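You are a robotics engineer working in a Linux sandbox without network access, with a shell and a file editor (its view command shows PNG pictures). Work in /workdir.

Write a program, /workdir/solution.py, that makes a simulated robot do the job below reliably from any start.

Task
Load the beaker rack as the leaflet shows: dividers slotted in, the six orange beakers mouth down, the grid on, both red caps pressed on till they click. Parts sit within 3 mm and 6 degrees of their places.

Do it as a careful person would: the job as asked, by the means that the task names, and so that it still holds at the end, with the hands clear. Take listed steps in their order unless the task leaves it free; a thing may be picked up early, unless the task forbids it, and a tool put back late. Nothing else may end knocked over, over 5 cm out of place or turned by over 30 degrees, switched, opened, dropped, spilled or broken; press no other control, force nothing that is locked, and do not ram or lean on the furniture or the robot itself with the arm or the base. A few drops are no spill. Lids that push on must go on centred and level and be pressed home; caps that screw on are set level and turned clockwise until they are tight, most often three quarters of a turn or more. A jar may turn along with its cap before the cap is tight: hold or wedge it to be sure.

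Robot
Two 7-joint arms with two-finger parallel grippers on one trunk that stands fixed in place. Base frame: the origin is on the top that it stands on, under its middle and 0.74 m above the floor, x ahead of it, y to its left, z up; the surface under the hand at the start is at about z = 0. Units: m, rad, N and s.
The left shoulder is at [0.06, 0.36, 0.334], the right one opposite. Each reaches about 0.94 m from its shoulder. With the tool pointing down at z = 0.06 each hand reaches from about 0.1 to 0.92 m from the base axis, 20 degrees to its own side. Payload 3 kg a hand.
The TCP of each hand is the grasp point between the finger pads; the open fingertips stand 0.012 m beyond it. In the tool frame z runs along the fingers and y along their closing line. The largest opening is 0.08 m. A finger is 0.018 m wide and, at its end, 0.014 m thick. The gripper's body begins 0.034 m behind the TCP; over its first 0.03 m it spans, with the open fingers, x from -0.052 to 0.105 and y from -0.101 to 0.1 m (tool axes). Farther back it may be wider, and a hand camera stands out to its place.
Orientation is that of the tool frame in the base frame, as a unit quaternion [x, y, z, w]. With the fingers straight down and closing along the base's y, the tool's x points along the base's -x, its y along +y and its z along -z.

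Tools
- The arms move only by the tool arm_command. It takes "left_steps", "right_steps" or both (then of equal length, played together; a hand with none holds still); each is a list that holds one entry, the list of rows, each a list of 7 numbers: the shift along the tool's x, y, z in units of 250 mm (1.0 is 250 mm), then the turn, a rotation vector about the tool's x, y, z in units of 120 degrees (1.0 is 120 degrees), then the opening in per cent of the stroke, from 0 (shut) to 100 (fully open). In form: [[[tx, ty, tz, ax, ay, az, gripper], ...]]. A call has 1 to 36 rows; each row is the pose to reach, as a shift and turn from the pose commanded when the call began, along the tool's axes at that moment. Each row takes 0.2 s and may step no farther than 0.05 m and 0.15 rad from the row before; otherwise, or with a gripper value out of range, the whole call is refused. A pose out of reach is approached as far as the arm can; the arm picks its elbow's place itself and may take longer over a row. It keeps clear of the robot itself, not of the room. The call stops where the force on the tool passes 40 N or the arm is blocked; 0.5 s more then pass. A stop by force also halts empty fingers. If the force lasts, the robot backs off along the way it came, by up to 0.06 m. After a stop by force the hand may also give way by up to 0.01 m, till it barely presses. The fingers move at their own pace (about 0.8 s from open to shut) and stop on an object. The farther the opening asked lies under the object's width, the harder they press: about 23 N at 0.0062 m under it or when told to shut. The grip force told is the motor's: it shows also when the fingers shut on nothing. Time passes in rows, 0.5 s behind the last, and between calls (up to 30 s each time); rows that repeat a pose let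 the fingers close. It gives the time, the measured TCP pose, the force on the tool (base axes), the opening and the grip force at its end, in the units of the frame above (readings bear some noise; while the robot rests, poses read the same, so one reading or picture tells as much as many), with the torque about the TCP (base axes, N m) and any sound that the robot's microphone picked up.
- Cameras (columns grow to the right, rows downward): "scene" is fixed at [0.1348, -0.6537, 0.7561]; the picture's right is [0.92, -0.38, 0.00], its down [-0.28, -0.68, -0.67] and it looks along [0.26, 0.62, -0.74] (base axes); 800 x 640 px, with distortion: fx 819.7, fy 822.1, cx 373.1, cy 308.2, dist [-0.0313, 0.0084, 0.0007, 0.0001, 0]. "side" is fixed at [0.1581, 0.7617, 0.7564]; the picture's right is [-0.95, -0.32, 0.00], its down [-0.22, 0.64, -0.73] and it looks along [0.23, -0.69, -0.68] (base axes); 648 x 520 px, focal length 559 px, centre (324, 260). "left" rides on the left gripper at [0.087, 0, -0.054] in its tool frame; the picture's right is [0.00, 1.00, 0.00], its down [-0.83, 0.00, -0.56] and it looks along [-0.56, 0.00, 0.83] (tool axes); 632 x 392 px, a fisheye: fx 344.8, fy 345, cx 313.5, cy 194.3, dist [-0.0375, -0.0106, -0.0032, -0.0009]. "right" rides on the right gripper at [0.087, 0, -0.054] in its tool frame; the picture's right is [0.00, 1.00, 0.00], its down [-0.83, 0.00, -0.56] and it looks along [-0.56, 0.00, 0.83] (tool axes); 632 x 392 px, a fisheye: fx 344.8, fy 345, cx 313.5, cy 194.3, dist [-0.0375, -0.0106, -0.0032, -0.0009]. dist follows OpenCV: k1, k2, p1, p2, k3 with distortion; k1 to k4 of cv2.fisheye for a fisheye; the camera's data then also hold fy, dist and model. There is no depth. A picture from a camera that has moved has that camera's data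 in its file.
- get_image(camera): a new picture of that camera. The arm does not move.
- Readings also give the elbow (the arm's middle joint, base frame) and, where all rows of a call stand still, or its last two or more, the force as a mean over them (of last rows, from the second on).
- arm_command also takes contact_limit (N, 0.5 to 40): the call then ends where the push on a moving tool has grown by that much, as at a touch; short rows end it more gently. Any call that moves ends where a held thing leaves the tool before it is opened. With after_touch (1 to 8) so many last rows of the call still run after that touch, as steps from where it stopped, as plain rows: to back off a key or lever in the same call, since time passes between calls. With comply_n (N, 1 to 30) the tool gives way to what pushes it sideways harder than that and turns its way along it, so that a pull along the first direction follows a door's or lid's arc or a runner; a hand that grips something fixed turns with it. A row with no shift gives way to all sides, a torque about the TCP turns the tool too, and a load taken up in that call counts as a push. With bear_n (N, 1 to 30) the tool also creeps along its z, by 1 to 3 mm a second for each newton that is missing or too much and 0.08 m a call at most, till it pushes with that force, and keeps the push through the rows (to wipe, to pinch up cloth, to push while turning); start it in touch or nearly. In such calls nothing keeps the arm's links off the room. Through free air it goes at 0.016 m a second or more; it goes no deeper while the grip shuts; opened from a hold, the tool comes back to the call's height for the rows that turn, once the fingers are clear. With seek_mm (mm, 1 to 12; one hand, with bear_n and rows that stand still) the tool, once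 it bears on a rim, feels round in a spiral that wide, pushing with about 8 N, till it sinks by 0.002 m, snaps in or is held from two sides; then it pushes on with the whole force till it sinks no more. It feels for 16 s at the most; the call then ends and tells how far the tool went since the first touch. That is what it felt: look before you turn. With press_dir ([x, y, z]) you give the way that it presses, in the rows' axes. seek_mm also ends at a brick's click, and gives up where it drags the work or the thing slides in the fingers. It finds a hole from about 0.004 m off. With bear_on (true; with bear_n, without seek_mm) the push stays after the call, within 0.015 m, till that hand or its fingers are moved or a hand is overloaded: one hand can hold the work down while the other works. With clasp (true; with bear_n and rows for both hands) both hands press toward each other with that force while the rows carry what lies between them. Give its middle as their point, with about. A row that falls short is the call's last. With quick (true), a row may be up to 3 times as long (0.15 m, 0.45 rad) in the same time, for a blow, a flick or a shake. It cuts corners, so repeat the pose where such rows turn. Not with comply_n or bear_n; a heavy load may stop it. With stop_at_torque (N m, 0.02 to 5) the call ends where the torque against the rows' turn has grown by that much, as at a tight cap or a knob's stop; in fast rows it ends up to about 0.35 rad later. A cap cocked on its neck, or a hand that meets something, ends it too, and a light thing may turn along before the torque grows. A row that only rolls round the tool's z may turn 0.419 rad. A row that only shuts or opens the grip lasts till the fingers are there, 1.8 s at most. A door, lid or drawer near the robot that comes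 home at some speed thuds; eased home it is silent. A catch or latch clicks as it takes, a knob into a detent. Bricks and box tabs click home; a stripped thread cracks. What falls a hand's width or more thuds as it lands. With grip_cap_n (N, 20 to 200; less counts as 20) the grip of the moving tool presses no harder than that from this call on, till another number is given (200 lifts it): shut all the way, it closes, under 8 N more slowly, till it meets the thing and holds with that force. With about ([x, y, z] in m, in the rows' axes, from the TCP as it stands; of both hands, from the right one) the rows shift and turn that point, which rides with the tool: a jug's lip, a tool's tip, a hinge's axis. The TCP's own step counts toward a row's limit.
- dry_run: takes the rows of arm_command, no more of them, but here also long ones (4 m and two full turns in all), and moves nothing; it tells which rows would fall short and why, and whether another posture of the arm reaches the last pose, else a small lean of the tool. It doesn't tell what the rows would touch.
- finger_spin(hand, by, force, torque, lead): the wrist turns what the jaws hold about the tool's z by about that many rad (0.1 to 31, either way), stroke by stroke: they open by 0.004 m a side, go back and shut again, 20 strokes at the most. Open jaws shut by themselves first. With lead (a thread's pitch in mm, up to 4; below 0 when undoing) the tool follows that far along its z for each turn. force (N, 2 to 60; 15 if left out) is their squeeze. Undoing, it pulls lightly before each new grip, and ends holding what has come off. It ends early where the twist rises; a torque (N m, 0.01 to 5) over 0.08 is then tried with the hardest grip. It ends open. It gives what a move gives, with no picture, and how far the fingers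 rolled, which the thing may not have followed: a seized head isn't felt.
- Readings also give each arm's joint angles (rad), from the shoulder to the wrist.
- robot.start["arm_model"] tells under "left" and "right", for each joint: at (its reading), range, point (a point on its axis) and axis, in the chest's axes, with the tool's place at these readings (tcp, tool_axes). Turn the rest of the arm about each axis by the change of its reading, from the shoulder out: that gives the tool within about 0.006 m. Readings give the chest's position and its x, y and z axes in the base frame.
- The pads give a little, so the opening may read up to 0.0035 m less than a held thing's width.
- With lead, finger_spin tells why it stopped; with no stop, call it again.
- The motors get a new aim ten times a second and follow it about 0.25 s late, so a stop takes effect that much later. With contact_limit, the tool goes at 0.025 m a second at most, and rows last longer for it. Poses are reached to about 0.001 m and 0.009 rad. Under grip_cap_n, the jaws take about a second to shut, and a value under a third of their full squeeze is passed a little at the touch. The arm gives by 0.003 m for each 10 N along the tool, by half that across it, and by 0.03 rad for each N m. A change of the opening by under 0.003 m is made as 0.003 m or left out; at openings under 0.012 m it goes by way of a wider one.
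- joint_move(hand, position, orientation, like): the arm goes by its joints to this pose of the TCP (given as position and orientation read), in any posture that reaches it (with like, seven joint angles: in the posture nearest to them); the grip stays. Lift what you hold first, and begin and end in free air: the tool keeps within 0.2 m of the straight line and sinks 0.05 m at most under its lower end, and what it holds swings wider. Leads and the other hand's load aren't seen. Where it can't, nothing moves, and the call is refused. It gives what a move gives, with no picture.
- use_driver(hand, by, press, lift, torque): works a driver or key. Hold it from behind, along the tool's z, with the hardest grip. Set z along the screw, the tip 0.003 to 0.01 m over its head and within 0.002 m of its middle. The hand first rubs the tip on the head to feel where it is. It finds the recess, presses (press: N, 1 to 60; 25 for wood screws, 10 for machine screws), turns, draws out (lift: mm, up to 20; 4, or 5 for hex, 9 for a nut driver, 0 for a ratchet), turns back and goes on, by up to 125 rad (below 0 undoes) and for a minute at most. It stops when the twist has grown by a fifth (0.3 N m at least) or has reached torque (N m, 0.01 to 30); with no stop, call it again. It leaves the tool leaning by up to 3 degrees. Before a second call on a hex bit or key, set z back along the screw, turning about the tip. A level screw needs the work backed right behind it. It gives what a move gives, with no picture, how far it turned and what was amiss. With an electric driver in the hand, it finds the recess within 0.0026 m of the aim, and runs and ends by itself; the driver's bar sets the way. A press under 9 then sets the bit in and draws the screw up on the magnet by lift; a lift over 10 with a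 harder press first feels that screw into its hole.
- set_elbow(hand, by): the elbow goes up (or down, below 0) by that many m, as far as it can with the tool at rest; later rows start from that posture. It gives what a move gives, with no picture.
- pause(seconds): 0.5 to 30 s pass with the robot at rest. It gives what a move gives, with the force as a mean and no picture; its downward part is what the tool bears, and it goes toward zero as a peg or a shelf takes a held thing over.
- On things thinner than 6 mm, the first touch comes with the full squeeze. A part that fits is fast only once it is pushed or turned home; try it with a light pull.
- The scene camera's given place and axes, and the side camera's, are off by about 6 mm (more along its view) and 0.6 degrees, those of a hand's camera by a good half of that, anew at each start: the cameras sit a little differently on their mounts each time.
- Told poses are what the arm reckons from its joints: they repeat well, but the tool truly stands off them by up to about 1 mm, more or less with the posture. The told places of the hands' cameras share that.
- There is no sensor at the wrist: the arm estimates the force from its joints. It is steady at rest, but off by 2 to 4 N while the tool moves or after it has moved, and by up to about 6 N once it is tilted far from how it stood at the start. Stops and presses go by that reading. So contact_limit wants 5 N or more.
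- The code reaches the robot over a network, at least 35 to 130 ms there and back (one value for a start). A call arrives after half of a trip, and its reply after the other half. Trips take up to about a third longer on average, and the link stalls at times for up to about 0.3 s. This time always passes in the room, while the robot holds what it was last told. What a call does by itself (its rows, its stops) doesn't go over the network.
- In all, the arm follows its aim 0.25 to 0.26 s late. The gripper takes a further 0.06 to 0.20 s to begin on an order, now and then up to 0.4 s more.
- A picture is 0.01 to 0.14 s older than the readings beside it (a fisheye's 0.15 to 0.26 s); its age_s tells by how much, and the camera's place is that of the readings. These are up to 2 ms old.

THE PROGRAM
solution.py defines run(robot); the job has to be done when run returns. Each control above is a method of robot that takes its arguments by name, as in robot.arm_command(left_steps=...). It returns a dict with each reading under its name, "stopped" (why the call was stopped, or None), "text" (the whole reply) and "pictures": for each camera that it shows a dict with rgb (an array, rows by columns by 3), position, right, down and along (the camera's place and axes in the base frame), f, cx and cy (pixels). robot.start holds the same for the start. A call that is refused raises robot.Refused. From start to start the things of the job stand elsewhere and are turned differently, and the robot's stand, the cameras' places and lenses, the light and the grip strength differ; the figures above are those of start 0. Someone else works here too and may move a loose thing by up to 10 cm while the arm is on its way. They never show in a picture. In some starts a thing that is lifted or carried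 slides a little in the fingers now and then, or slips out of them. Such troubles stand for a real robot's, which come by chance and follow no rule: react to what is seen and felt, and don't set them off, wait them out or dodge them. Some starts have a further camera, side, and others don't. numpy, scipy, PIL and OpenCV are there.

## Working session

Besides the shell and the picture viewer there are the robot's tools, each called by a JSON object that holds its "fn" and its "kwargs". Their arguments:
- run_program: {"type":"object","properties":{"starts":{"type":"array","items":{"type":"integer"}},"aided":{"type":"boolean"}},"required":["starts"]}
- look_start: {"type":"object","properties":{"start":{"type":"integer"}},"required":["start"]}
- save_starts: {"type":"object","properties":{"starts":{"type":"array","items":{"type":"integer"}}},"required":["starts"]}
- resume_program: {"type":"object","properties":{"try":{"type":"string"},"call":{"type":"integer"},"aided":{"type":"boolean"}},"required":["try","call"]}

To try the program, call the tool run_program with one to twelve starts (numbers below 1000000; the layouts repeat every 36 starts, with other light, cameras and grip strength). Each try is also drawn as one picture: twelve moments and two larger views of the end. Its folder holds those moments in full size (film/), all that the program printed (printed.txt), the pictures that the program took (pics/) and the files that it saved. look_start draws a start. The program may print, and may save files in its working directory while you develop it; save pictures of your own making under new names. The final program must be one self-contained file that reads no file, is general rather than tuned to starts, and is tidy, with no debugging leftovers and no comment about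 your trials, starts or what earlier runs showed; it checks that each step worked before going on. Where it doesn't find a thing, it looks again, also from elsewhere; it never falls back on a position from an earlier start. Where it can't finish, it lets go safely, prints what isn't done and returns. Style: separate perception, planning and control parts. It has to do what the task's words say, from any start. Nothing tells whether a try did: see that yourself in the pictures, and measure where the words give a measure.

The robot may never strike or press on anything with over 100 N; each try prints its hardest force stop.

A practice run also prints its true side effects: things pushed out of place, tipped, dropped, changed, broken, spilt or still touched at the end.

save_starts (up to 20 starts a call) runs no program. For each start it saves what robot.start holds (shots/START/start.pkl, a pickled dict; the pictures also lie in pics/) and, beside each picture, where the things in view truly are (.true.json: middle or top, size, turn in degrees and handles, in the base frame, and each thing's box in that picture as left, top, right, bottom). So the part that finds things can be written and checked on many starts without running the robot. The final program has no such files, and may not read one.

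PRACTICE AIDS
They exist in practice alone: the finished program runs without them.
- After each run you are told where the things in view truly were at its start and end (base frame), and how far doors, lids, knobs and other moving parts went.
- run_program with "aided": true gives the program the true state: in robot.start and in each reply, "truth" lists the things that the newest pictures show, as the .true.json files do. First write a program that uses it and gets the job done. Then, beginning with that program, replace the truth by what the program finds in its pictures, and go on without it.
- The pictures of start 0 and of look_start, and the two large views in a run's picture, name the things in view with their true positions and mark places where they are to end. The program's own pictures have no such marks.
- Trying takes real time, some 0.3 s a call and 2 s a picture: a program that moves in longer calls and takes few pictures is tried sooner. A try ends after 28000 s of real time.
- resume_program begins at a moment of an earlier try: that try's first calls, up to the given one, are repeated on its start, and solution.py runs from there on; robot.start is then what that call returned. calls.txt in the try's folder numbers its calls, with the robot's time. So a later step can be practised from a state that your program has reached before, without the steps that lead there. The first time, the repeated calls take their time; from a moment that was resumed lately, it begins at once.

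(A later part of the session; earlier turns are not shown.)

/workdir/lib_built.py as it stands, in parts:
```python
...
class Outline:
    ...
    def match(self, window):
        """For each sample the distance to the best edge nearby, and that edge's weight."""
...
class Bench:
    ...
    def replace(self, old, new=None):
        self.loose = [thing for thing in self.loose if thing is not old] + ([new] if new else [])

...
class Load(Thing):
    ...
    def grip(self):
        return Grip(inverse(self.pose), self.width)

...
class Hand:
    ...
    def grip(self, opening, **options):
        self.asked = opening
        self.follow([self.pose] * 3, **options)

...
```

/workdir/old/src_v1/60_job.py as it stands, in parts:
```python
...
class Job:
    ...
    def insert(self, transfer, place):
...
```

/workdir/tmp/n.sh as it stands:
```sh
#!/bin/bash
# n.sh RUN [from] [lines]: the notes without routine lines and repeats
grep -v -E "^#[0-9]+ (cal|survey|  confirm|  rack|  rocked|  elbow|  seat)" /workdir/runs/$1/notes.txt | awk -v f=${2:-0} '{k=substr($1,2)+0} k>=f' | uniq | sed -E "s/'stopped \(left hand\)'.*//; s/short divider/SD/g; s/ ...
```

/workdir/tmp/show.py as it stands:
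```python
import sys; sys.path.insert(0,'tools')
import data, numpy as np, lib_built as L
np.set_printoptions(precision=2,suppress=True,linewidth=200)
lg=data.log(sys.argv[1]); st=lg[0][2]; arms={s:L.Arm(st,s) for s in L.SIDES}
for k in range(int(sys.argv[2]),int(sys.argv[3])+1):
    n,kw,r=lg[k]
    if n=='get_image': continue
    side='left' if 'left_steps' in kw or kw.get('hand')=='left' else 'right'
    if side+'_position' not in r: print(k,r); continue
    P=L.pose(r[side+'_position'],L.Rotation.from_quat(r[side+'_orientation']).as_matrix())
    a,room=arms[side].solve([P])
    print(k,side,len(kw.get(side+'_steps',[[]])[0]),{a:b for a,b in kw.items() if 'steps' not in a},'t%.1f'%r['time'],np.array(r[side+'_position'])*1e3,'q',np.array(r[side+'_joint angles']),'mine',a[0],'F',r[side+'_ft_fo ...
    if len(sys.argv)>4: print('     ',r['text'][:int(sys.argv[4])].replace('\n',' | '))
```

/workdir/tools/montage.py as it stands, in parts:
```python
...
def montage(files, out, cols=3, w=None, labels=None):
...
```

{"fn": "run_program", "kwargs": {"starts": [252,253,254,255,256,257,260,262,263,264,265,268]}}

```text
start 252: the program ran to its end; ended at 1255 s after 585 calls; force stops 0; side effects: none; picture: runs/039_start252/film.png
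truly, at the start (base frame, m): 
truly, at the end (base frame, m): small blue beaker rack middle [0.222, 0.068, 0.057], turned 137.0 degrees; long divider middle [0.223, 0.068, 0.036], turned -43.0 degrees; short divider middle [0.247, 0.044, 0.037], turned 47.0 degrees; short divider middle [0.198, 0.091, 0.035], turned -133.0 degrees; orange beaker middle [0.249, -0.004, 0.049], turned 141.0 degrees; orange beaker middle [0.246, 0.093, 0.049], turned -68.0 degrees; orange beaker middle [0.295, 0.047, 0.05], turned 77.0 degrees; orange beaker middle [0.2, 0.043, 0.047], turned 38.0 degrees; orange beaker middle [0.197, 0.138, 0.047], turned -66.0 degrees; orange beaker middle [0.149, 0.089, 0.046], turned 22.0 degrees; hold-down grid middle [0.221, 0.068, 0.105], turned -43.0 degrees; red locking cap middle [0.304, -0.009, 0.109], turned 178.0 degrees; red locking cap middle [0.138, 0.145, 0.105], turned -136.0 degrees; spacer sleeve middle [0.315, 0.595, 0.015], turned 0.0 degrees; black thumb nut middle [0.373, 0.595, 0.009], turned 0.0 degrees; knurled brass nozzle middle [0.431, 0.595, 0.02], turned 0.0 degrees
The rack is loaded.

start 253: the program ran to its end; ended at 1227 s after 572 calls; force stops 0; side effects: none; picture: runs/039_start253/film.png
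truly, at the start (base frame, m): 
truly, at the end (base frame, m): 
The rack is loaded.

start 254: the program ran to its end; ended at 1107 s after 527 calls; force stops 0; side effects: none; picture: runs/039_start254/film.png
truly, at the start (base frame, m): 
truly, at the end (base frame, m): small blue beaker rack middle [0.204, -0.068, 0.057], turned 3.0 degrees; long divider middle [0.204, -0.068, 0.036], turned 3.0 degrees; short divider middle [0.239, -0.066, 0.036], turned -87.0 degrees; short divider middle [0.171, -0.07, 0.035], turned -87.0 degrees; orange beaker middle [0.138, -0.107, 0.046], turned 26.0 degrees; orange beaker middle [0.274, -0.099, 0.049], turned 135.0 degrees; orange beaker middle [0.27, -0.03, 0.049], turned 95.0 degrees; orange beaker middle [0.135, -0.038, 0.046], turned -84.0 degrees; orange beaker middle [0.206, -0.103, 0.048], turned 2.0 degrees; orange beaker middle [0.202, -0.034, 0.048], turned 7.0 degrees; hold-down grid middle [0.202, -0.069, 0.105], turned 3.0 degrees; red locking cap middle [0.09, -0.075, 0.104], turned 159.0 degrees; red locking cap middle [0.316, -0.062, 0.109], turned 52.0 degrees; knurled brass nozzle middle [0.431, 0.545, 0.02], turned 0.0 degrees; grey wash arm middle [0.255, 0.77, 0.011], turned -90.0 degrees; bearing ring middle [0.25, 0.545, 0.005], turned 0.0 degrees
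The rack is loaded.

start 255: the program ran to its end; ended at 1201 s after 573 calls; force stops 0; side effects: none; picture: runs/039_start255/film.png
truly, at the start (base frame, m): 
truly, at the end (base frame, m): small blue beaker rack middle [0.173, 0.03, 0.057], turned 108.0 degrees; long divider middle [0.173, 0.03, 0.036], turned -73.0 degrees; short divider middle [0.164, 0.062, 0.036], turned 17.0 degrees; short divider middle [0.183, -0.002, 0.036], turned 18.0 degrees; orange beaker middle [0.143, 0.019, 0.047], turned 110.0 degrees; orange beaker middle [0.12, 0.084, 0.046], turned -117.0 degrees; orange beaker middle [0.226, -0.026, 0.05], turned -14.0 degrees; orange beaker middle [0.186, 0.104, 0.048], turned 174.0 degrees; orange beaker middle [0.206, 0.04, 0.049], turned -142.0 degrees; orange beaker middle [0.162, -0.046, 0.048], turned 52.0 degrees; hold-down grid middle [0.172, 0.03, 0.105], turned 107.0 degrees; red locking cap middle [0.206, -0.078, 0.108], turned 48.0 degrees; red locking cap middle [0.138, 0.138, 0.106], turned -137.0 degrees; knurled brass nozzle middle [0.381, 0.595, 0.02], turned 0.0 degrees; black thumb nut middle [0.323, 0.595, 0.009], turned 0.0 degrees; spacer sleeve middle [0.265, 0.595, 0.015], turned 0.0 degrees
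The rack is loaded.

start 256: the program ran to its end; ended at 1665 s after 775 calls; force stops 0; side effects: none; picture: runs/039_start256/film.png
truly, at the start (base frame, m): 
truly, at the end (base frame, m): small blue beaker rack middle [0.203, -0.164, 0.057], turned 3.0 degrees; long divider middle [0.203, -0.164, 0.036], turned 3.0 degrees; short divider middle [0.237, -0.162, 0.036], turned 93.0 degrees; short divider middle [0.17, -0.166, 0.035], turned 92.0 degrees; orange beaker middle [0.27, -0.127, 0.049], turned 90.0 degrees; orange beaker middle [0.136, -0.2, 0.046], turned 19.0 degrees; orange beaker middle [0.205, -0.198, 0.048], turned -43.0 degrees; orange beaker middle [0.273, -0.194, 0.049], turned 24.0 degrees; orange beaker middle [0.202, -0.129, 0.048], turned -144.0 degrees; orange beaker middle [0.133, -0.132, 0.046], turned 88.0 degrees; hold-down grid middle [0.202, -0.163, 0.105], turned 2.0 degrees; red locking cap middle [0.315, -0.159, 0.109], turned -89.0 degrees; red locking cap middle [0.09, -0.169, 0.104], turned -89.0 degrees; grey wash arm middle [0.255, 0.67, 0.011], turned -90.0 degrees; spacer sleeve middle [0.315, 0.445, 0.015], turned 0.0 degrees; black thumb nut middle [0.373, 0.445, 0.009], turned 0.0 degrees
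The rack is loaded.

start 257: the program ran to its end; ended at 1452 s after 703 calls; force stops 0; side effects: none; picture: runs/039_start257/film.png
truly, at the start (base frame, m): 
truly, at the end (base frame, m): small blue beaker rack middle [0.187, 0.048, 0.056], turned 12.0 degrees; long divider middle [0.187, 0.048, 0.035], turned 11.0 degrees; short divider middle [0.154, 0.041, 0.035], turned -78.0 degrees; short divider middle [0.22, 0.054, 0.036], turned 102.0 degrees; orange beaker middle [0.246, 0.095, 0.048], turned 16.0 degrees; orange beaker middle [0.181, 0.08, 0.047], turned -31.0 degrees; orange beaker middle [0.128, 0.002, 0.046], turned 8.0 degrees; orange beaker middle [0.193, 0.015, 0.047], turned 104.0 degrees; orange beaker middle [0.114, 0.068, 0.046], turned 48.0 degrees; orange beaker middle [0.26, 0.027, 0.049], turned 151.0 degrees; hold-down grid middle [0.185, 0.048, 0.104], turned 12.0 degrees; red locking cap middle [0.297, 0.07, 0.108], turned -42.0 degrees; red locking cap middle [0.075, 0.025, 0.104], turned 14.0 degrees; spacer sleeve middle [0.315, 0.545, 0.015], turned 0.0 degrees; black thumb nut middle [0.373, 0.545, 0.009], turned 0.0 degrees; knurled brass nozzle middle [0.431, 0.545, 0.02], turned 0.0 degrees
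The rack is loaded.

start 260: the program ran to its end; ended at 1047 s after 494 calls; force stops 0; side effects: none; picture: runs/039_start260/film.png
truly, at the start (base frame, m): small blue beaker rack middle [0.204, -0.011, 0.057], turned 162.0 degrees; long divider middle [0.335, 0.178, 0.036], turned 0.0 degrees; short divider middle [0.335, 0.23, 0.036], turned 0.0 degrees; short divider middle [0.335, 0.282, 0.036], turned 0.0 degrees; orange beaker middle [0.142, -0.18, 0.04], turned -29.0 degrees; orange beaker middle [0.195, -0.284, 0.04], turned -14.0 degrees; orange beaker middle [0.342, -0.223, 0.04], turned -8.0 degrees; orange beaker middle [0.347, -0.319, 0.04], turned -26.0 degrees; orange beaker middle [0.471, -0.203, 0.04], turned -18.0 degrees; orange beaker middle [0.439, -0.357, 0.04], turned 34.0 degrees; hold-down grid middle [0.478, -0.005, 0.014], turned -93.0 degrees; red locking cap middle [0.276, 0.134, 0.01], turned -97.0 degrees; red locking cap middle [0.199, 0.212, 0.01], turned -42.0 degrees; beaker rack leaflet middle [0.662, 0.025, 0.133], turned -90.0 degrees
truly, at the end (base frame, m): small blue beaker rack middle [0.206, -0.011, 0.057], turned 160.0 degrees; long divider middle [0.207, -0.011, 0.036], turned 160.0 degrees; short divider middle [0.239, -0.023, 0.036], turned -110.0 degrees; short divider middle [0.175, 0.0, 0.035], turned -110.0 degrees; orange beaker middle [0.153, 0.043, 0.047], turned -69.0 degrees; orange beaker middle [0.217, 0.02, 0.048], turned -84.0 degrees; orange beaker middle [0.194, -0.043, 0.047], turned -108.0 degrees; orange beaker middle [0.281, -0.003, 0.049], turned 164.0 degrees; orange beaker middle [0.13, -0.019, 0.046], turned -87.0 degrees; orange beaker middle [0.258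, -0.067, 0.049], turned 54.0 degrees; hold-down grid middle [0.205, -0.012, 0.105], turned -20.0 degrees; red locking cap middle [0.311, -0.05, 0.109], turned -167.0 degrees; red locking cap middle [0.099, 0.027, 0.104], turned -31.0 degrees; spacer sleeve middle [0.315, 0.545, 0.015], turned 0.0 degrees; black thumb nut middle [0.373, 0.545, 0.009], turned 0.0 degrees; knurled brass nozzle middle [0.431, 0.545, 0.02], turned 0.0 degrees
The rack is loaded.

start 262: the program ran to its end; ended at 1471 s after 710 calls; force stops 0; side effects: none; picture: runs/039_start262/film.png
truly, at the start (base frame, m): 
truly, at the end (base frame, m): small blue beaker rack middle [0.224, -0.125, 0.057], turned 127.0 degrees; long divider middle [0.225, -0.125, 0.036], turned -53.0 degrees; short divider middle [0.204, -0.098, 0.035], turned 37.0 degrees; short divider middle [0.245, -0.153, 0.036], turned 37.0 degrees; orange beaker middle [0.157, -0.091, 0.046], turned -49.0 degrees; orange beaker middle [0.238, -0.198, 0.048], turned 92.0 degrees; orange beaker middle [0.212, -0.049, 0.048], turned 53.0 degrees; orange beaker middle [0.197, -0.144, 0.047], turned 102.0 degrees; orange beaker middle [0.293, -0.158, 0.05], turned 97.0 degrees; orange beaker middle [0.251, -0.105, 0.049], turned -105.0 degrees; hold-down grid middle [0.223, -0.125, 0.105], turned 127.0 degrees; red locking cap middle [0.29, -0.215, 0.109], turned -179.0 degrees; red locking cap middle [0.156, -0.034, 0.105], turned 177.0 degrees; grey wash arm middle [0.255, 0.67, 0.011], turned -90.0 degrees; spacer sleeve middle [0.315, 0.445, 0.015], turned 0.0 degrees; black thumb nut middle [0.373, 0.445, 0.009], turned 0.0 degrees
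The rack is loaded.

start 263: the program ran to its end; ended at 1280 s after 580 calls; force stops 0; side effects: none; picture: runs/039_start263/film.png
truly, at the start (base frame, m): 
truly, at the end (base frame, m): small blue beaker rack middle [0.273, -0.124, 0.057], turned 13.0 degrees; long divider middle [0.274, -0.124, 0.036], turned -167.0 degrees; short divider middle [0.24, -0.132, 0.036], turned 103.0 degrees; short divider middle [0.307, -0.116, 0.036], turned 103.0 degrees; orange beaker middle [0.347, -0.143, 0.048], turned -163.0 degrees; orange beaker middle [0.281, -0.157, 0.048], turned 130.0 degrees; orange beaker middle [0.331, -0.075, 0.048], turned 129.0 degrees; orange beaker middle [0.216, -0.172, 0.048], turned 40.0 degrees; orange beaker middle [0.266, -0.09, 0.048], turned -130.0 degrees; orange beaker middle [0.2, -0.106, 0.048], turned 77.0 degrees; hold-down grid middle [0.273, -0.124, 0.105], turned 13.0 degrees; red locking cap middle [0.383, -0.098, 0.107], turned 115.0 degrees; red locking cap middle [0.163, -0.15, 0.107], turned 101.0 degrees; steel rinse arm middle [0.36, 0.415, 0.007], turned 0.0 degrees
The rack is loaded.

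start 264: the program ran to its end; ended at 1109 s after 521 calls; force stops 0; side effects: none; picture: runs/039_start264/film.png
truly, at the start (base frame, m): 
truly, at the end (base frame, m): 
The rack is loaded.

start 265: the program ran to its end; ended at 1224 s after 573 calls; force stops 0; side effects: none; picture: runs/039_start265/film.png
truly, at the start (base frame, m): 
truly, at the end (base frame, m): small blue beaker rack middle [0.23, -0.019, 0.057], turned -96.0 degrees; long divider middle [0.229, -0.018, 0.036], turned -96.0 degrees; short divider middle [0.226, -0.052, 0.036], turned 174.0 degrees; short divider middle [0.233, 0.016, 0.036], turned -6.0 degrees; orange beaker middle [0.255, -0.089, 0.048], turned -28.0 degrees; orange beaker middle [0.203, 0.052, 0.048], turned 16.0 degrees; orange beaker middle [0.263, -0.023, 0.048], turned -86.0 degrees; orange beaker middle [0.27, 0.045, 0.048], turned 4.0 degrees; orange beaker middle [0.196, -0.014, 0.048], turned 79.0 degrees; orange beaker middle [0.189, -0.083, 0.048], turned 76.0 degrees; hold-down grid middle [0.23, -0.018, 0.105], turned -96.0 degrees; red locking cap middle [0.242, 0.094, 0.107], turned 39.0 degrees; red locking cap middle [0.218, -0.131, 0.107], turned -4.0 degrees; spray arm leaflet middle [0.654, 0.77, 0.133], turned -90.0 degrees
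The rack is loaded.

start 268: the program ran to its end; ended at 1114 s after 528 calls; force stops 0; side effects: none; picture: runs/039_start268/film.png
truly, at the start (base frame, m): 
truly, at the end (base frame, m): small blue beaker rack middle [0.216, -0.18, 0.057], turned -170.0 degrees; long divider middle [0.217, -0.18, 0.036], turned 10.0 degrees; short divider middle [0.183, -0.186, 0.035], turned 101.0 degrees; short divider middle [0.25, -0.173, 0.037], turned 100.0 degrees; orange beaker middle [0.288, -0.202, 0.05], turned -60.0 degrees; orange beaker middle [0.157, -0.226, 0.047], turned 13.0 degrees; orange beaker middle [0.143, -0.159, 0.046], turned -73.0 degrees; orange beaker middle [0.224, -0.213, 0.048], turned 44.0 degrees; orange beaker middle [0.277, -0.134, 0.049], turned 37.0 degrees; orange beaker middle [0.21, -0.145, 0.048], turned 37.0 degrees; hold-down grid middle [0.215, -0.18, 0.105], turned -170.0 degrees; red locking cap middle [0.326, -0.159, 0.109], turned -114.0 degrees; red locking cap middle [0.104, -0.201, 0.104], turned 11.0 degrees; grey wash arm middle [0.255, 0.67, 0.011], turned -90.0 degrees; spacer sleeve middle [0.315, 0.445, 0.015], turned 0.0 degrees; black thumb nut middle [0.373, 0.445, 0.009], turned 0.0 degrees
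The rack is loaded.
```

```bash
cd /workdir; for s in 252 253 254 255 256 257 260 262 263 264 265 268; do echo "== $s: straighten $(grep -c ' straighten' runs/039_start$s/notes.txt)"; grep -E "SETBACK|Traceback|REFUSED|drag " runs/039_start$s/notes.txt | cut -c1-110; done
```

```text
== 252: straighten 1
#185 SETBACK the beaker does not go in [243.4  92.5 132.5]
#272 SETBACK the beaker is lost [ 172.  -182.2  109.5]
== 253: straighten 0
#101 SETBACK the short divider is lost [370.8  82.5  90.8]
#192 SETBACK the right arm fell short of its aim [ 238.2 -101.4  576.9] [ 360.5 -186.7  202.7]
== 254: straighten 0
== 255: straighten 1
#508 SETBACK the cap is lost [416.  206.3  49.8]
== 256: straighten 1
#148 SETBACK the short divider is lost [357.3 105.4 226.7]
#266 SETBACK the beaker is lost [ 197.3 -307.3  230.9]
#508 SETBACK the beaker is lost [ 413.9 -315.5  182.7]
== 257: straighten 0
#143 SETBACK the short divider is lost [347.1 199.4 202.6]
#309 SETBACK the beaker is lost [ 334.9 -343.9  122.4]
#582 SETBACK the cap is lost [346.3 135.5 175.4]
#642 SETBACK the cap does not go in [ 74.1  25.5 130. ]
== 260: straighten 0
== 262: straighten 0
#111 SETBACK the short divider is lost [370.2 182.7  86.5]
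#519 SETBACK the grid is lost [ 464.9 -120.5  110.2]
#643 SETBACK the cap is lost [441.4 286.1  50.7]
== 263: straighten 0
#105 SETBACK the short divider is lost [370.9 232.4 148.2]
== 264: straighten 0
#287 SETBACK the beaker is lost [ 356.8 -265.8  102.7]
== 265: straighten 0
#251 SETBACK the beaker is lost [ 469.6 -216.7  126.7]
#431 SETBACK the grid is lost [481.3 -39.  120.5]
== 268: straighten 0
#461 SETBACK the cap does not go in [  99.8 -193.5  130.3]
```

```bash
cd /workdir; cat tools/ends.py; cat tools/montage.py; ls runs/039_start253/film runs/039_start253/pics | head -20; ls runs/039_start253/pics | tail -4
```

```text
"""Errors from pasted 'truly, at the end' lines (stdin): 'LABEL: name middle [..], turned ..; ...'."""
import re,sys,numpy as np
from scipy.optimize import least_squares
from scipy.spatial.transform import Rotation as R
np.set_printoptions(precision=1,suppress=True,linewidth=200)
P={'rack':[(0,0,0.054)],'long divider':[(0,0,0.0328)],'short divider':[(x,0,0.0328) for x in(.034,-.034)],'beaker':[(x,y,.0448) for x in(0,.068,-.068) for y in(.034,-.034)],'grid':[(0,0,.1015)],'cap':[(x,0,.1037) for x in(.113,-.113)]}
for ln in sys.stdin:
    if not ln.strip(): continue
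    label,rest=ln.split(':',1)
    T=[]
    for item in rest.split(';'):
        m=re.match(r'\s*(.*?) (?:middle )?\[(.*?)\],? (?:turned )?(-?[\d.]+)',item)
        kind=next((k for k in P if m and m[1].endswith(k)),None)
        if kind: T.append((kind,np.array(eval(m[2])),float(m[3])))
    rack=next(t for t in T if t[0]=='rack')
    def errs(u):
        rot=R.from_euler('xyz',[u[3],u[4],np.radians(rack[2])+u[5]]); o=rack[1]-(0,0,0.054)+u[:3]
        out=[]
        for k,c,y in T:
            d=rot.inv().apply(c-o)-np.array(P[k]); out.append(d[np.linalg.norm(d,axis=1).argmin()])
        return np.array(out)
    w=np.array([[1,1,1] if k in('rack','cap') else [0,0,1] if k=='beaker' else [.6,.6,.6] for k,_,_ in T])
    u=least_squares(lambda u:np.r_[(errs(u)*w).ravel()/0.0004,u[5]/0.005,u[3:5]/0.03],np.zeros(6),x_scale=1e-3).x
    e=np.linalg.norm(errs(u),axis=1)*1e3
    turn=max(abs((y-rack[2]-90*(k=='short divider')+90)%180-90) for k,_,y in T if k in('long divider','short divider','grid'))
    print(label,len(T)-1,'parts; worst %.1f mm, %.0f deg |'%(e.max(),turn),' '.join(k[0]+k.split()[-1][0]+str(e[[t[0]==k for t in T]]) for k in list(P)[1:]))
import sys, cv2, numpy as np
def montage(files, out, cols=3, w=None, labels=None):
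    ims=[]
    for i,f in enumerate(files):
        im=cv2.imread(f) if isinstance(f,str) else f
        if im is None: im=np.zeros((100,100,3),np.uint8)
        if w: im=cv2.resize(im,(w,int(im.shape[0]*w/im.shape[1])),interpolation=cv2.INTER_AREA if w<im.shape[1] else cv2.INTER_CUBIC)
        im=im.copy()
        if labels: cv2.putText(im,str(labels[i]),(5,20),0,0.6,(0,255,255),2)
        ims.append(im)
    H=max(i.shape[0] for i in ims); W=max(i.shape[1] for i in ims)
    rows=(len(ims)+cols-1)//cols
    M=np.zeros((rows*H,cols*W,3),np.uint8)
    for i,im in enumerate(ims):
        r,c=divmod(i,cols); M[r*H:r*H+im.shape[0],c*W:c*W+im.shape[1]]=im
    cv2.imwrite(out,M)
if __name__=='__main__':
    out=sys.argv[1]; cols=int(sys.argv[2]); w=int(sys.argv[3]); fs=sys.argv[4:]
    montage(fs,out,cols,w or None,[f.split('/')[-1][:-4] for f in fs])
runs/039_start253/film:
00_0s.png
01_45s.png
02_86s.png
03_143s.png
04_206s.png
05_313s.png
06_389s.png
07_547s.png
08_756s.png
09_934s.png
10_1096s.png
11_1227s.png

runs/039_start253/pics:
000_left.json
000_left.png
000_right.json
000_right.png
000_scene.json
621_left.json
621_left.png
625_left.json
625_left.png
```

```bash
cd /workdir; export PYTHONPATH=$PYTHONPATH:/workdir:/workdir/tools OMP_NUM_THREADS=1 OPENBLAS_NUM_THREADS=1
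W=170 tmp/n.sh 039_start253 100 42; python tmp/show.py 039_start253 186 200 | cut -c1-260; echo; W=170 tmp/n.sh 039_start268 440 22;  echo; W=170 tmp/n.sh 039_start257 625 18
```

```text
#100 gripped 0.0041 34.6
#101     > {'stopped': 'row 6 (left hand): the held thing left the tool; th'}
#101 SETBACK the SD is lost [370.8  82.5  90.8]
#116 suspect SD(0.3354 0.0821 0.0072 y179.9 l0.5 s0.92) 665
#126   close SD(0.3356 0.0823 0.0075 y179.9 l0.2 s0.90) 1176
#126 suspect SD(0.3457 0.2462 0.0442 y1.0 l138.2 s0.75) 531
#126 suspect SD(0.3412 0.2396 0.0595 y-3.0 l76.5 s0.58) 618
#126 suspect SD(0.4263 0.3743 0.0720 y11.2 l93.3 s0.56) 368
#126 search [334.2  82.5  30. ] SD(0.3340 0.0302 0.0080 y-179.9 l0.0 s0.88) SD(0.3356 0.0823 0.0075 y179.9 l0.2 s0.90)
#126 move 5.16 place
#133 pick left SD(0.3348 0.0299 0.0085 y-179.9 l0.3 s0.90) moved [-0.8 0.3 0.5 0.3 -0.1 -0.1] grip [-36.0 0.0 50.0 0.0 172.0 0.0]
#139 gripped 0.0041 34.9
#151 measured 3 463 0.87 [-1.0 -1.1 1.2 0.1 0.1 -0.1]
#156     > {'stopped': 'row 20 (left hand): the force on the tool changed b'}
#156 inserted left True [-0.0 0.0 0.1 -0.3 0.2 -0.1] [-1.3, 0.5, -0.1]
#167 move 5.23 place
#174 pick left SD(0.3355 0.0825 0.0079 y179.8 l0.3 s0.95) moved [0.1 -0.2 0.4 0.0 -0.1 -0.1] grip [-36.0 0.0 50.0 0.0 172.0 0.0]
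#180 gripped 0.0041 34.8
#192 SETBACK the right arm fell short of its aim [ 238.2 -101.4  576.9] [ 360.5 -186.7  202.7]
#209 measured 3 443 0.88 [0.2 0.0 -0.6 -0.0 0.2 -0.1]
#213 inserted left False [-0.6 0.0 0.4 0.2 0.2 0.0] [1.1, 0.3, 2.7]
#224 move 3.65 place
#234 pick right beaker(0.2126 -0.4349 -0.0004 y0.0 l0.3 s1.00) moved [-0.3 0.9 0.9 0.3 0.2 0.0] grip [0.0 0.0 81.0 -0.0 -140.0 -0.0]
#240 gripped 0.0464 20.4
#245   load 62 0.87 [0.2 0.1 -0.1 -0.0 0.1 -0.1] 0.3
#247   load 62 0.85 [0.4 -0.1 0.1 0.0 0.2 0.0] 0.6
#250 inserted right False [-0.2 -0.5 1.4 0.2 -0.0 -0.1] [-0.2, -2.6, 0.7]
#255   clings 0.5 68
#258   clings 0.45 69
#269 move 4 place
#277 pick right beaker(0.1828 -0.5178 -0.0007 y0.0 l0.3 s0.97) moved [-0.0 0.6 0.1 -0.1 0.1 0.0] grip [0.0 0.0 81.0 -0.0 -132.0 -0.0]
#283 gripped 0.047 20
#288   load 61 0.98 [0.3 -0.3 0.1 0.1 0.2 0.2] 0.6
#290   load 61 0.98 [0.3 0.2 0.1 -0.0 0.2 -0.1] 0.5
#294 inserted right False [-0.4 -0.6 1.2 0.1 0.1 0.3] [-0.2, -2.3, 1.6]
#298   clings 0.71 68
#301   clings 0.7 69
#313 move 3.94 place
#320 pick right beaker(0.2988 -0.4200 -0.0005 y-0.0 l0.2 s1.00) moved [-0.3 0.6 1.0 0.1 0.2 0.0] grip [0.0 0.0 81.0 -0.0 -148.0 -0.0]
#326 gripped 0.0464 20.2
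#331   load 61 0.93 [0.1 0.1 0.2 -0.0 0.3 -0.0] 0.5
#333   load 60 0.7 [0.1 0.3 0.1 -0.1 0.1 -0.2] 0.7
187 right 0 {'hand': 'right', 'position': [0.3420352720908638, -0.42089197771755305, 0.3442016369747785], 'orientation': [-0.2578342153446654, 0.9622501551940895, 0.0225575525380222, 0.08418618087338099], 'like': [-0.28587548544502656, -0.9728202396910419, 0.0
188 right 3 {} t401.4 [ 342.1 -421.2  344.4] q [-0.29 -0.98  0.    2.86  0.14  1.13 -0.86] mine [-0.29 -0.97  0.    2.86  0.14  1.13 -0.86] F [-0.8, 0.4, 0.5] 
190 right 0 {'hand': 'right', 'position': [0.34200212371710736, -0.5623397826407548, 0.48599910683136704], 'orientation': [-0.2585162958144152, 0.9619609672608177, 0.021494817011656522, 0.08566443314854269], 'like': [-0.7165303472315644, -0.7087551707176197, 0
191 right 0 {'hand': 'right', 'position': [0.34200184643721004, -0.5623395103485034, 0.7259981707603226], 'orientation': [-0.25851629873685067, 0.9619609264988371, 0.021493873700640802, 0.08566511874875991], 'like': [-0.7442877233344671, -0.3884995853572233, 0
192 right 23 {} t411.9 [ 238.2 -101.4  576.9] q [-0.48 -1.19  0.58  2.04  0.62  2.01 -0.18] mine [ 1.03 -0.73  0.    2.11 -0.09  1.7   0.72] F [-0.7, 0.0, 0.2] 
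193 right 23 {} t417.1 [ 331.  -660.1  339.9] q [-1.23 -0.48  0.36  2.5   0.18  1.09 -0.21] mine [-0.84 -0.44  0.    2.51  0.    1.08 -0.05] F [-0.9, -0.4, 0.1] 
194 right 0 {'hand': 'right', 'position': [0.3309999834812683, -0.66009998174937, 0.33989997329720145], 'orientation': [0.3820571217428009, 0.9241381689396614, -3.219507409519909e-08, 0.0010002172041727135], 'like': [-0.8371125247791485, -0.44491711227229314, 
195 left 23 {} t423.9 [ 316.3 -136.2  230.7] q [ 1.28  0.14 -0.16  2.19 -0.12  0.78  0.9 ] mine [ 1.12  0.14  0.    2.18 -0.15  0.78  0.92] F [-0.5, 0.1, -0.3] 
196 left 7 {} t425.9 [ 287.6 -187.8  203. ] q [ 1.4   0.28 -0.2   2.08 -0.12  0.74  1.3 ] mine [ 1.2   0.27  0.    2.08 -0.2   0.75  1.35] F [1.0, 2.0, -1.3] 
197 right 3 {} t427.1 [ 331.1 -659.8  339.9] q [-0.86 -0.45  0.02  2.51  0.01  1.08 -0.06] mine [-0.84 -0.45  0.    2.51  0.    1.08 -0.05] F [-0.7, -0.8, 1.8] 
198 right 0 {'hand': 'right', 'position': [0.34630904300837395, -0.37789392495840524, 0.3128454444753863], 'orientation': [0.9876721149220692, -0.13002950125355447, -0.08641010589891364, -0.011376106876138013], 'like': [-0.08236643489643351, -0.717632964552037
199 right 3 {} t433.8 [ 346.  -377.5  312.2] q [-0.06 -0.72 -0.02  2.75  0.02  1.29 -2.96] mine [-0.08 -0.72  0.    2.75  0.03  1.28 -2.97] F [-0.1, -1.1, -0.2] 

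#446 pick left cap(0.1524 0.0116 -0.0007 y-0.0 l0.1 s0.99) moved [0.2 -0.4 -0.8 -0.1 -0.1 -0.0] grip [0.0 0.0 23.6 0.0 156.0 0.0]
#452 gripped 0.0189 26.9
#456   load 50 0.56 [4.2 -0.1 -4.8 0.0 -2.7 -0.0] 6.8
#458   load 47 0.62 [-4.8 0.1 4.9 -0.1 2.7 0.1] 6.3
#460     > {'stopped': 'row 7 (left hand): the force on the tool changed by'}
#461     > {'stopped': 'row 10 (left hand): the force on the tool changed b'}
#461 inserted left True [0.3 -0.5 11.6 -0.6 0.1 -0.4] [-1.7, -1.1, 1.2]
#461 SETBACK the cap does not go in [  99.8 -193.5  130.3]
#464   load 45 0.96 [-0.1 0.0 -0.1 -0.0 -0.4 0.0] 0.4
#478   load 45 0.87 [-0.1 0.0 0.0 -0.0 -0.0 0.1] 0.2
#480     > {'stopped': 'row 10 (left hand): the force on the tool changed b'}
#480 inserted left True [0.3 -0.8 2.5 -0.0 0.1 -0.0] [0.6, 0.7, 2.3]
#481     > {'stopped': 'row 12 (left hand): the force on the tool changed b', 'heard': 'snap'}
#493 move 5.12 place
#500 pick left cap(0.5239 0.2040 -0.0010 y0.0 l0.3 s0.98) moved [0.2 -0.3 -1.0 -0.0 -0.0 0.0] grip [0.0 0.0 21.0 0.0 180.0 0.0]
#506 gripped 0.0189 27.3
#510   load 34 0.88 [-0.1 -0.0 0.1 0.0 -0.7 -0.0] 0.8
#512   load 33 0.85 [-0.0 0.0 -0.1 -0.0 -1.5 -0.0] 1.4
#514     > {'stopped': 'row 8 (left hand): the force on the tool changed by'}
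#515 inserted left True [-0.2 -0.0 4.6 0.1 0.4 0.0] [3.2, 0.5, 1.0]
#516     > {'stopped': 'row 17 (left hand): the force on the tool changed b', 'heard': 'snap'}
#528 wall 1394 cpu 167

#627   load 31 0.97 [-0.4 0.0 0.4 -0.0 0.1 -0.0] 0.4
#639   load 28 0.86 [-1.7 0.3 2.1 -0.1 -1.5 -0.1] 4.2
#641     > {'stopped': 'row 6 (right hand): the force on the tool changed b'}
#642     > {'stopped': 'row 8 (right hand): the force on the tool changed b'}
#642 inserted right True [0.6 -0.0 10.4 0.0 0.0 0.0] [0.2, 0.6, -1.8]
#642 SETBACK the cap does not go in [ 74.1  25.5 130. ]
#646   load 29 0.76 [-5.8 0.1 3.8 -0.0 -4.0 -0.0] 4.6
#648   load 28 0.79 [-5.1 0.3 3.3 -0.0 -3.5 -0.1] 4.5
#651 inserted right False [0.9 0.5 -1.3 -0.1 -0.1 0.1] [3.8, 0.2, 2.9]
#652     > {'stopped': 'row 10 (right hand): the force on the tool changed ', 'heard': 'snap'}
#665 move 5 place
#674 pick left cap(0.4492 0.2544 -0.0007 y0.0 l0.3 s0.96) moved [0.6 0.3 -1.3 -0.0 -0.1 0.0] grip [0.0 0.0 22.1 0.0 172.0 0.0]
#680 gripped 0.0189 35
#690     > {'stopped': 'row 11 (left hand): the force on the tool changed b'}
#690 inserted left True [0.5 -0.6 1.5 0.1 -0.0 -0.0] [2.1, -0.5, 2.9]
#691     > {'stopped': 'row 11 (left hand): the force on the tool changed b', 'heard': 'snap'}
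#703 wall 1716 cpu 244
```

```bash
cd /workdir; cat > tmp/capslide.py <<'E'
import glob,re
for f in sorted(glob.glob('runs/03[3-9]_start*/notes.txt')):
    cur=None; buf=[]
    for l in open(f):
        m=re.match(r'#(\d+) pick \w+ (\w+).*grip \[(.*)\]',l)
        if m: cur=m[2]; grip=m[3].split(); buf=[]; k=m[1]
        if cur!='cap': continue
        m=re.match(r'#\d+\s+load (\d+) ([\d.]+) \[(.*)\] ([\d.]+)',l)
        if m: v=m[3].split(); buf.append((float(m[4]),'%s(%s %s %s)%s'%(m[2],v[0],v[2],v[4],m[4])))
        m=re.match(r'#\d+ inserted \w+ (\w+) \[(.*?)\]',l)
        if m:
            z=float(m[2].split()[2])
            if any(b[0]>4 for b in buf) or z>9: print(f[5:-10].replace('_start','_'),k,'pitch',grip[4],' '.join(b[1] for b in buf),'->',' '.join(m[2].split()[:3]))
            buf=[]
E
python tmp/capslide.py; grep -h -c "pick .* cap" runs/03[3-9]_start*/notes.txt | paste -sd+ | bc; sed -n '/^def fixed_solids/,/^$/p' src/20_shapes.py
```

```text
033_14 654 pitch -164.0 0.91(-1.5 2.5 -0.5)4.3 0.78(-1.3 2.3 -0.5)4.4 -> 0.1 0.4 7.7
033_18 611 pitch -164.0 0.94(-0.2 0.0 -0.9)0.7 0.88(0.1 -0.1 -0.3)0.4 -> 0.2 0.7 13.2
033_18 611 pitch -164.0 0.94(0.0 -0.1 -0.3)0.3 0.94(0.3 -0.1 -0.0)0.4 -> 0.2 -0.0 13.5
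033_18 611 pitch -164.0 0.88(0.1 -0.1 -0.6)0.7 0.88(0.2 -0.1 -0.3)0.5 -> -0.1 -0.1 14.0
033_18 657 pitch -172.0 1(-0.5 0.3 -0.5)0.4 0.97(0.1 -0.1 -0.8)0.9 -> 0.4 -0.5 12.1
033_23 625 pitch -172.0 0.79(-0.3 0.1 -0.5)0.5 0.76(0.0 -0.0 -0.9)1 -> -0.4 -0.1 13.1
033_23 625 pitch -172.0 0.85(0.4 -0.1 0.3)0.6 0.94(1.1 -0.7 -0.1)0.8 -> -0.5 -0.2 12.6
033_26 761 pitch -164.0 0.7(-0.2 0.1 0.0)0.1 0.94(0.3 -0.1 -0.5)0.8 -> -0.6 -0.4 12.9
034_117 544 pitch -172.0 0.71(-0.1 1.5 -1.3)5.7 0.76(0.3 1.4 -0.3)5.1 -> -0.3 -0.2 4.0
035_164 674 pitch 180.0 0.88(-0.3 1.3 -0.2)3.5 0.82(-0.1 1.2 -0.8)4.1 -> 0.1 0.0 4.1
036_178 485 pitch 180.0 0.89(-0.8 2.0 -1.4)5.7 0.89(-0.3 1.7 -0.9)5.7 -> 0.4 -0.0 3.9
039_257 615 pitch -156.0 0.97(-0.4 0.4 0.1)0.4 0.86(-1.7 2.1 -1.5)4.2 -> 0.6 -0.0 10.4
039_257 615 pitch -156.0 0.76(-5.8 3.8 -4.0)4.6 0.79(-5.1 3.3 -3.5)4.5 -> 0.9 0.5 -1.3
039_268 446 pitch 156.0 0.56(4.2 -4.8 -2.7)6.8 0.62(-4.8 4.9 2.7)6.3 -> 0.3 -0.5 11.6
def fixed_solids(shoulders):
    """The robot's own post and arm bases."""
    solids = [Solid.cylinder(0.06, (0, 0.13), -0.01), Solid.cylinder(0.03, (0, 1.2), -0.05)]
    for x, y, z in shoulders:
        solids += [Solid.cylinder(0.065, (0, z), x, y), Solid.cylinder(0.08, (0, 0.14), x, y),
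                   Solid.box((x - 0.16, x + 0.02), (y - 0.1, y + 0.1), (0, 0.09)), Solid.ball((x, y, z), 0.1)]
    return solids
bash: bc: command not found
```

```bash
cd /workdir; cat > tmp/endpics.py <<'E'
import sys,glob,cv2; sys.path.insert(0,'tools')
from montage import montage
ims=[];labs=[]
for r in sys.argv[1:]:
    f=sorted([f for f in glob.glob(f'runs/{r}/pics/*.png') if '/000_' not in f],key=lambda f:int(f.split('/')[-1].split('_')[0]))
    ims+= [cv2.imread(f[-2]),cv2.imread(f[-1]),cv2.imread(f'runs/{r}/film.png')[600:1000,0:632]]; labs+=[r[-3:]]*3
montage(ims,'tmp/a.png',3,440,labs)
E
python tmp/endpics.py 039_start253 039_start264 035_start156 036_start174
```

```text
(no output)
```

View /workdir/tmp/a.png

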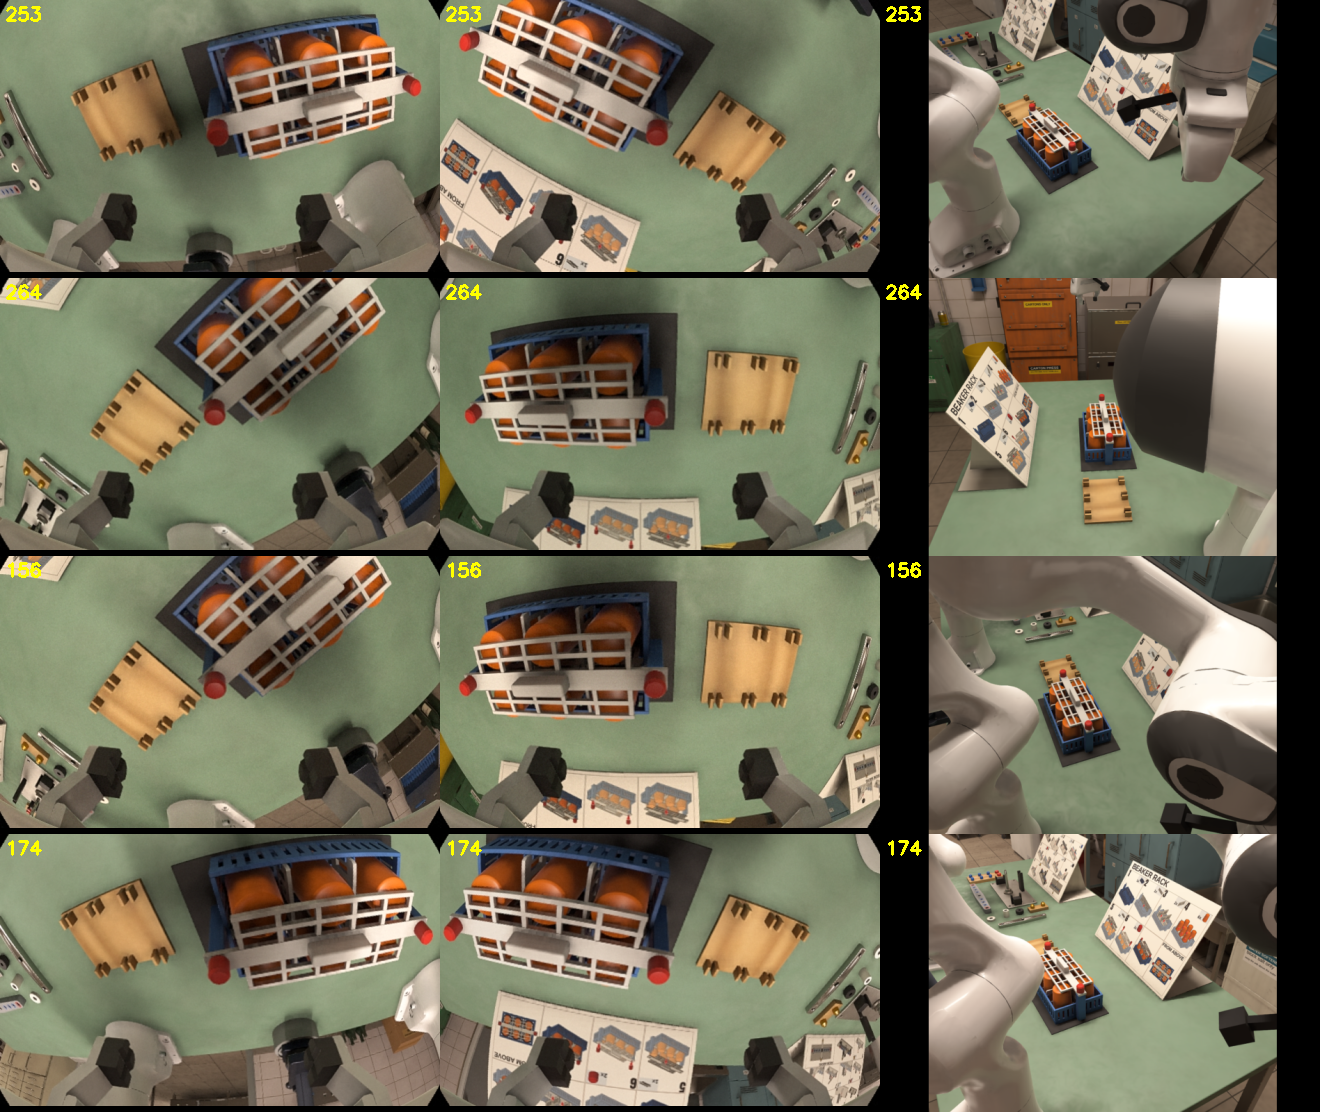

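```bash
cd /workdir; python tools/ends.py <<'E'
171: rack [0.225,-0.017,0.057] -127; long divider [0.226,-0.017,0.036] -127; short divider [0.206,-0.045,0.036] -36; short divider [0.245,0.01,0.036] -37; beaker [0.199,0.003,0.047] 0; beaker [0.292,0.016,0.05] 0; beaker [0.253,-0.037,0.049] 0; beaker [0.238,0.057,0.048] 0; beaker [0.158,-0.052,0.046] 0; beaker [0.211,-0.091,0.048] 0; grid [0.224,-0.018,0.105] -127; cap [0.157,-0.108,0.105] 0; cap [0.291,0.073,0.109] 0
252: rack [0.222,0.068,0.057] 137; long divider [0.223,0.068,0.036] -43; short divider [0.247,0.044,0.037] 47; short divider [0.198,0.091,0.035] -133; beaker [0.249,-0.004,0.049] 0; beaker [0.246,0.093,0.049] 0; beaker [0.295,0.047,0.05] 0; beaker [0.2,0.043,0.047] 0; beaker [0.197,0.138,0.047] 0; beaker [0.149,0.089,0.046] 0; grid [0.221,0.068,0.105] -43; cap [0.304,-0.009,0.109] 0; cap [0.138,0.145,0.105] 0
256: rack [0.203,-0.164,0.057] 3; long divider [0.203,-0.164,0.036] 3; short divider [0.237,-0.162,0.036] 93; short divider [0.17,-0.166,0.035] 92; beaker [0.27,-0.127,0.049] 0; beaker [0.136,-0.2,0.046] 0; beaker [0.205,-0.198,0.048] 0; beaker [0.273,-0.194,0.049] 0; beaker [0.202,-0.129,0.048] 0; beaker [0.133,-0.132,0.046] 0; grid [0.202,-0.163,0.105] 2; cap [0.315,-0.159,0.109] 0; cap [0.09,-0.169,0.104] 0
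257: rack [0.187,0.048,0.056] 12; long divider [0.187,0.048,0.035] 11; short divider [0.154,0.041,0.035] -78; short divider [0.22,0.054,0.036] 102; beaker [0.246,0.095,0.048] 0; beaker [0.181,0.08,0.047] 0; beaker [0.128,0.002,0.046] 0; beaker [0.193,0.015,0.047] 0; beaker [0.114,0.068,0.046] 0; beaker [0.26,0.027,0.049] 0; grid [0.185,0.048,0.104] 12; cap [0.297,0.07,0.108] 0; cap [0.075,0.025,0.104] 0
262: rack [0.224,-0.125,0.057] 127; long divider [0.225,-0.125,0.036] -53; short divider [0.204,-0.098,0.035] 37; short divider [0.245,-0.153,0.036] 37; beaker [0.157,-0.091,0.046] 0; beaker [0.238,-0.198,0.048] 0; beaker [0.212,-0.049,0.048] 0; beaker [0.197,-0.144,0.047] 0; beaker [0.293,-0.158,0.05] 0; beaker [0.251,-0.105,0.049] 0; grid [0.223,-0.125,0.105] 127; cap [0.29,-0.215,0.109] 0; cap [0.156,-0.034,0.105] 0
268: rack [0.216,-0.18,0.057] -170; long divider [0.217,-0.18,0.036] 10; short divider [0.183,-0.186,0.035] 101; short divider [0.25,-0.173,0.037] 100; beaker [0.288,-0.202,0.05] 0; beaker [0.157,-0.226,0.047] 0; beaker [0.143,-0.159,0.046] 0; beaker [0.224,-0.213,0.048] 0; beaker [0.277,-0.134,0.049] 0; beaker [0.21,-0.145,0.048] 0; grid [0.215,-0.18,0.105] -170; cap [0.326,-0.159,0.109] 0; cap [0.104,-0.201,0.104] 0
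E
```

```text
171 12 parts; worst 1.8 mm, 1 deg | ld[0.5] sd[0.7 1.3] bb[0.8 1.6 0.7 0.9 0.4 1.8] gg[0.7] cc[0.5 0.5]
252 12 parts; worst 1.7 mm, 0 deg | ld[0.3] sd[1.  0.4] bb[0.7 0.7 0.6 0.9 1.7 0.6] gg[0.3] cc[0.4 0.4]
256 12 parts; worst 1.5 mm, 1 deg | ld[0.7] sd[0.8 0.6] bb[0.3 1.5 0.3 0.8 1.  1.5] gg[1.1] cc[0.3 0.7]
257 12 parts; worst 1.5 mm, 1 deg | ld[0.4] sd[0.5 0.7] bb[0.9 1.3 1.5 1.  0.8 1.2] gg[1.] cc[0.5 0.2]
262 12 parts; worst 1.8 mm, 0 deg | ld[0.2] sd[0.8 1. ] bb[0.6 1.8 1.3 1.2 1.3 0.9] gg[0.4] cc[0.6 0.6]
268 12 parts; worst 1.8 mm, 1 deg | ld[0.4] sd[0.3 0.8] bb[1.8 1.3 0.3 1.5 0.3 1.6] gg[0.4] cc[0.3 0.5]
```

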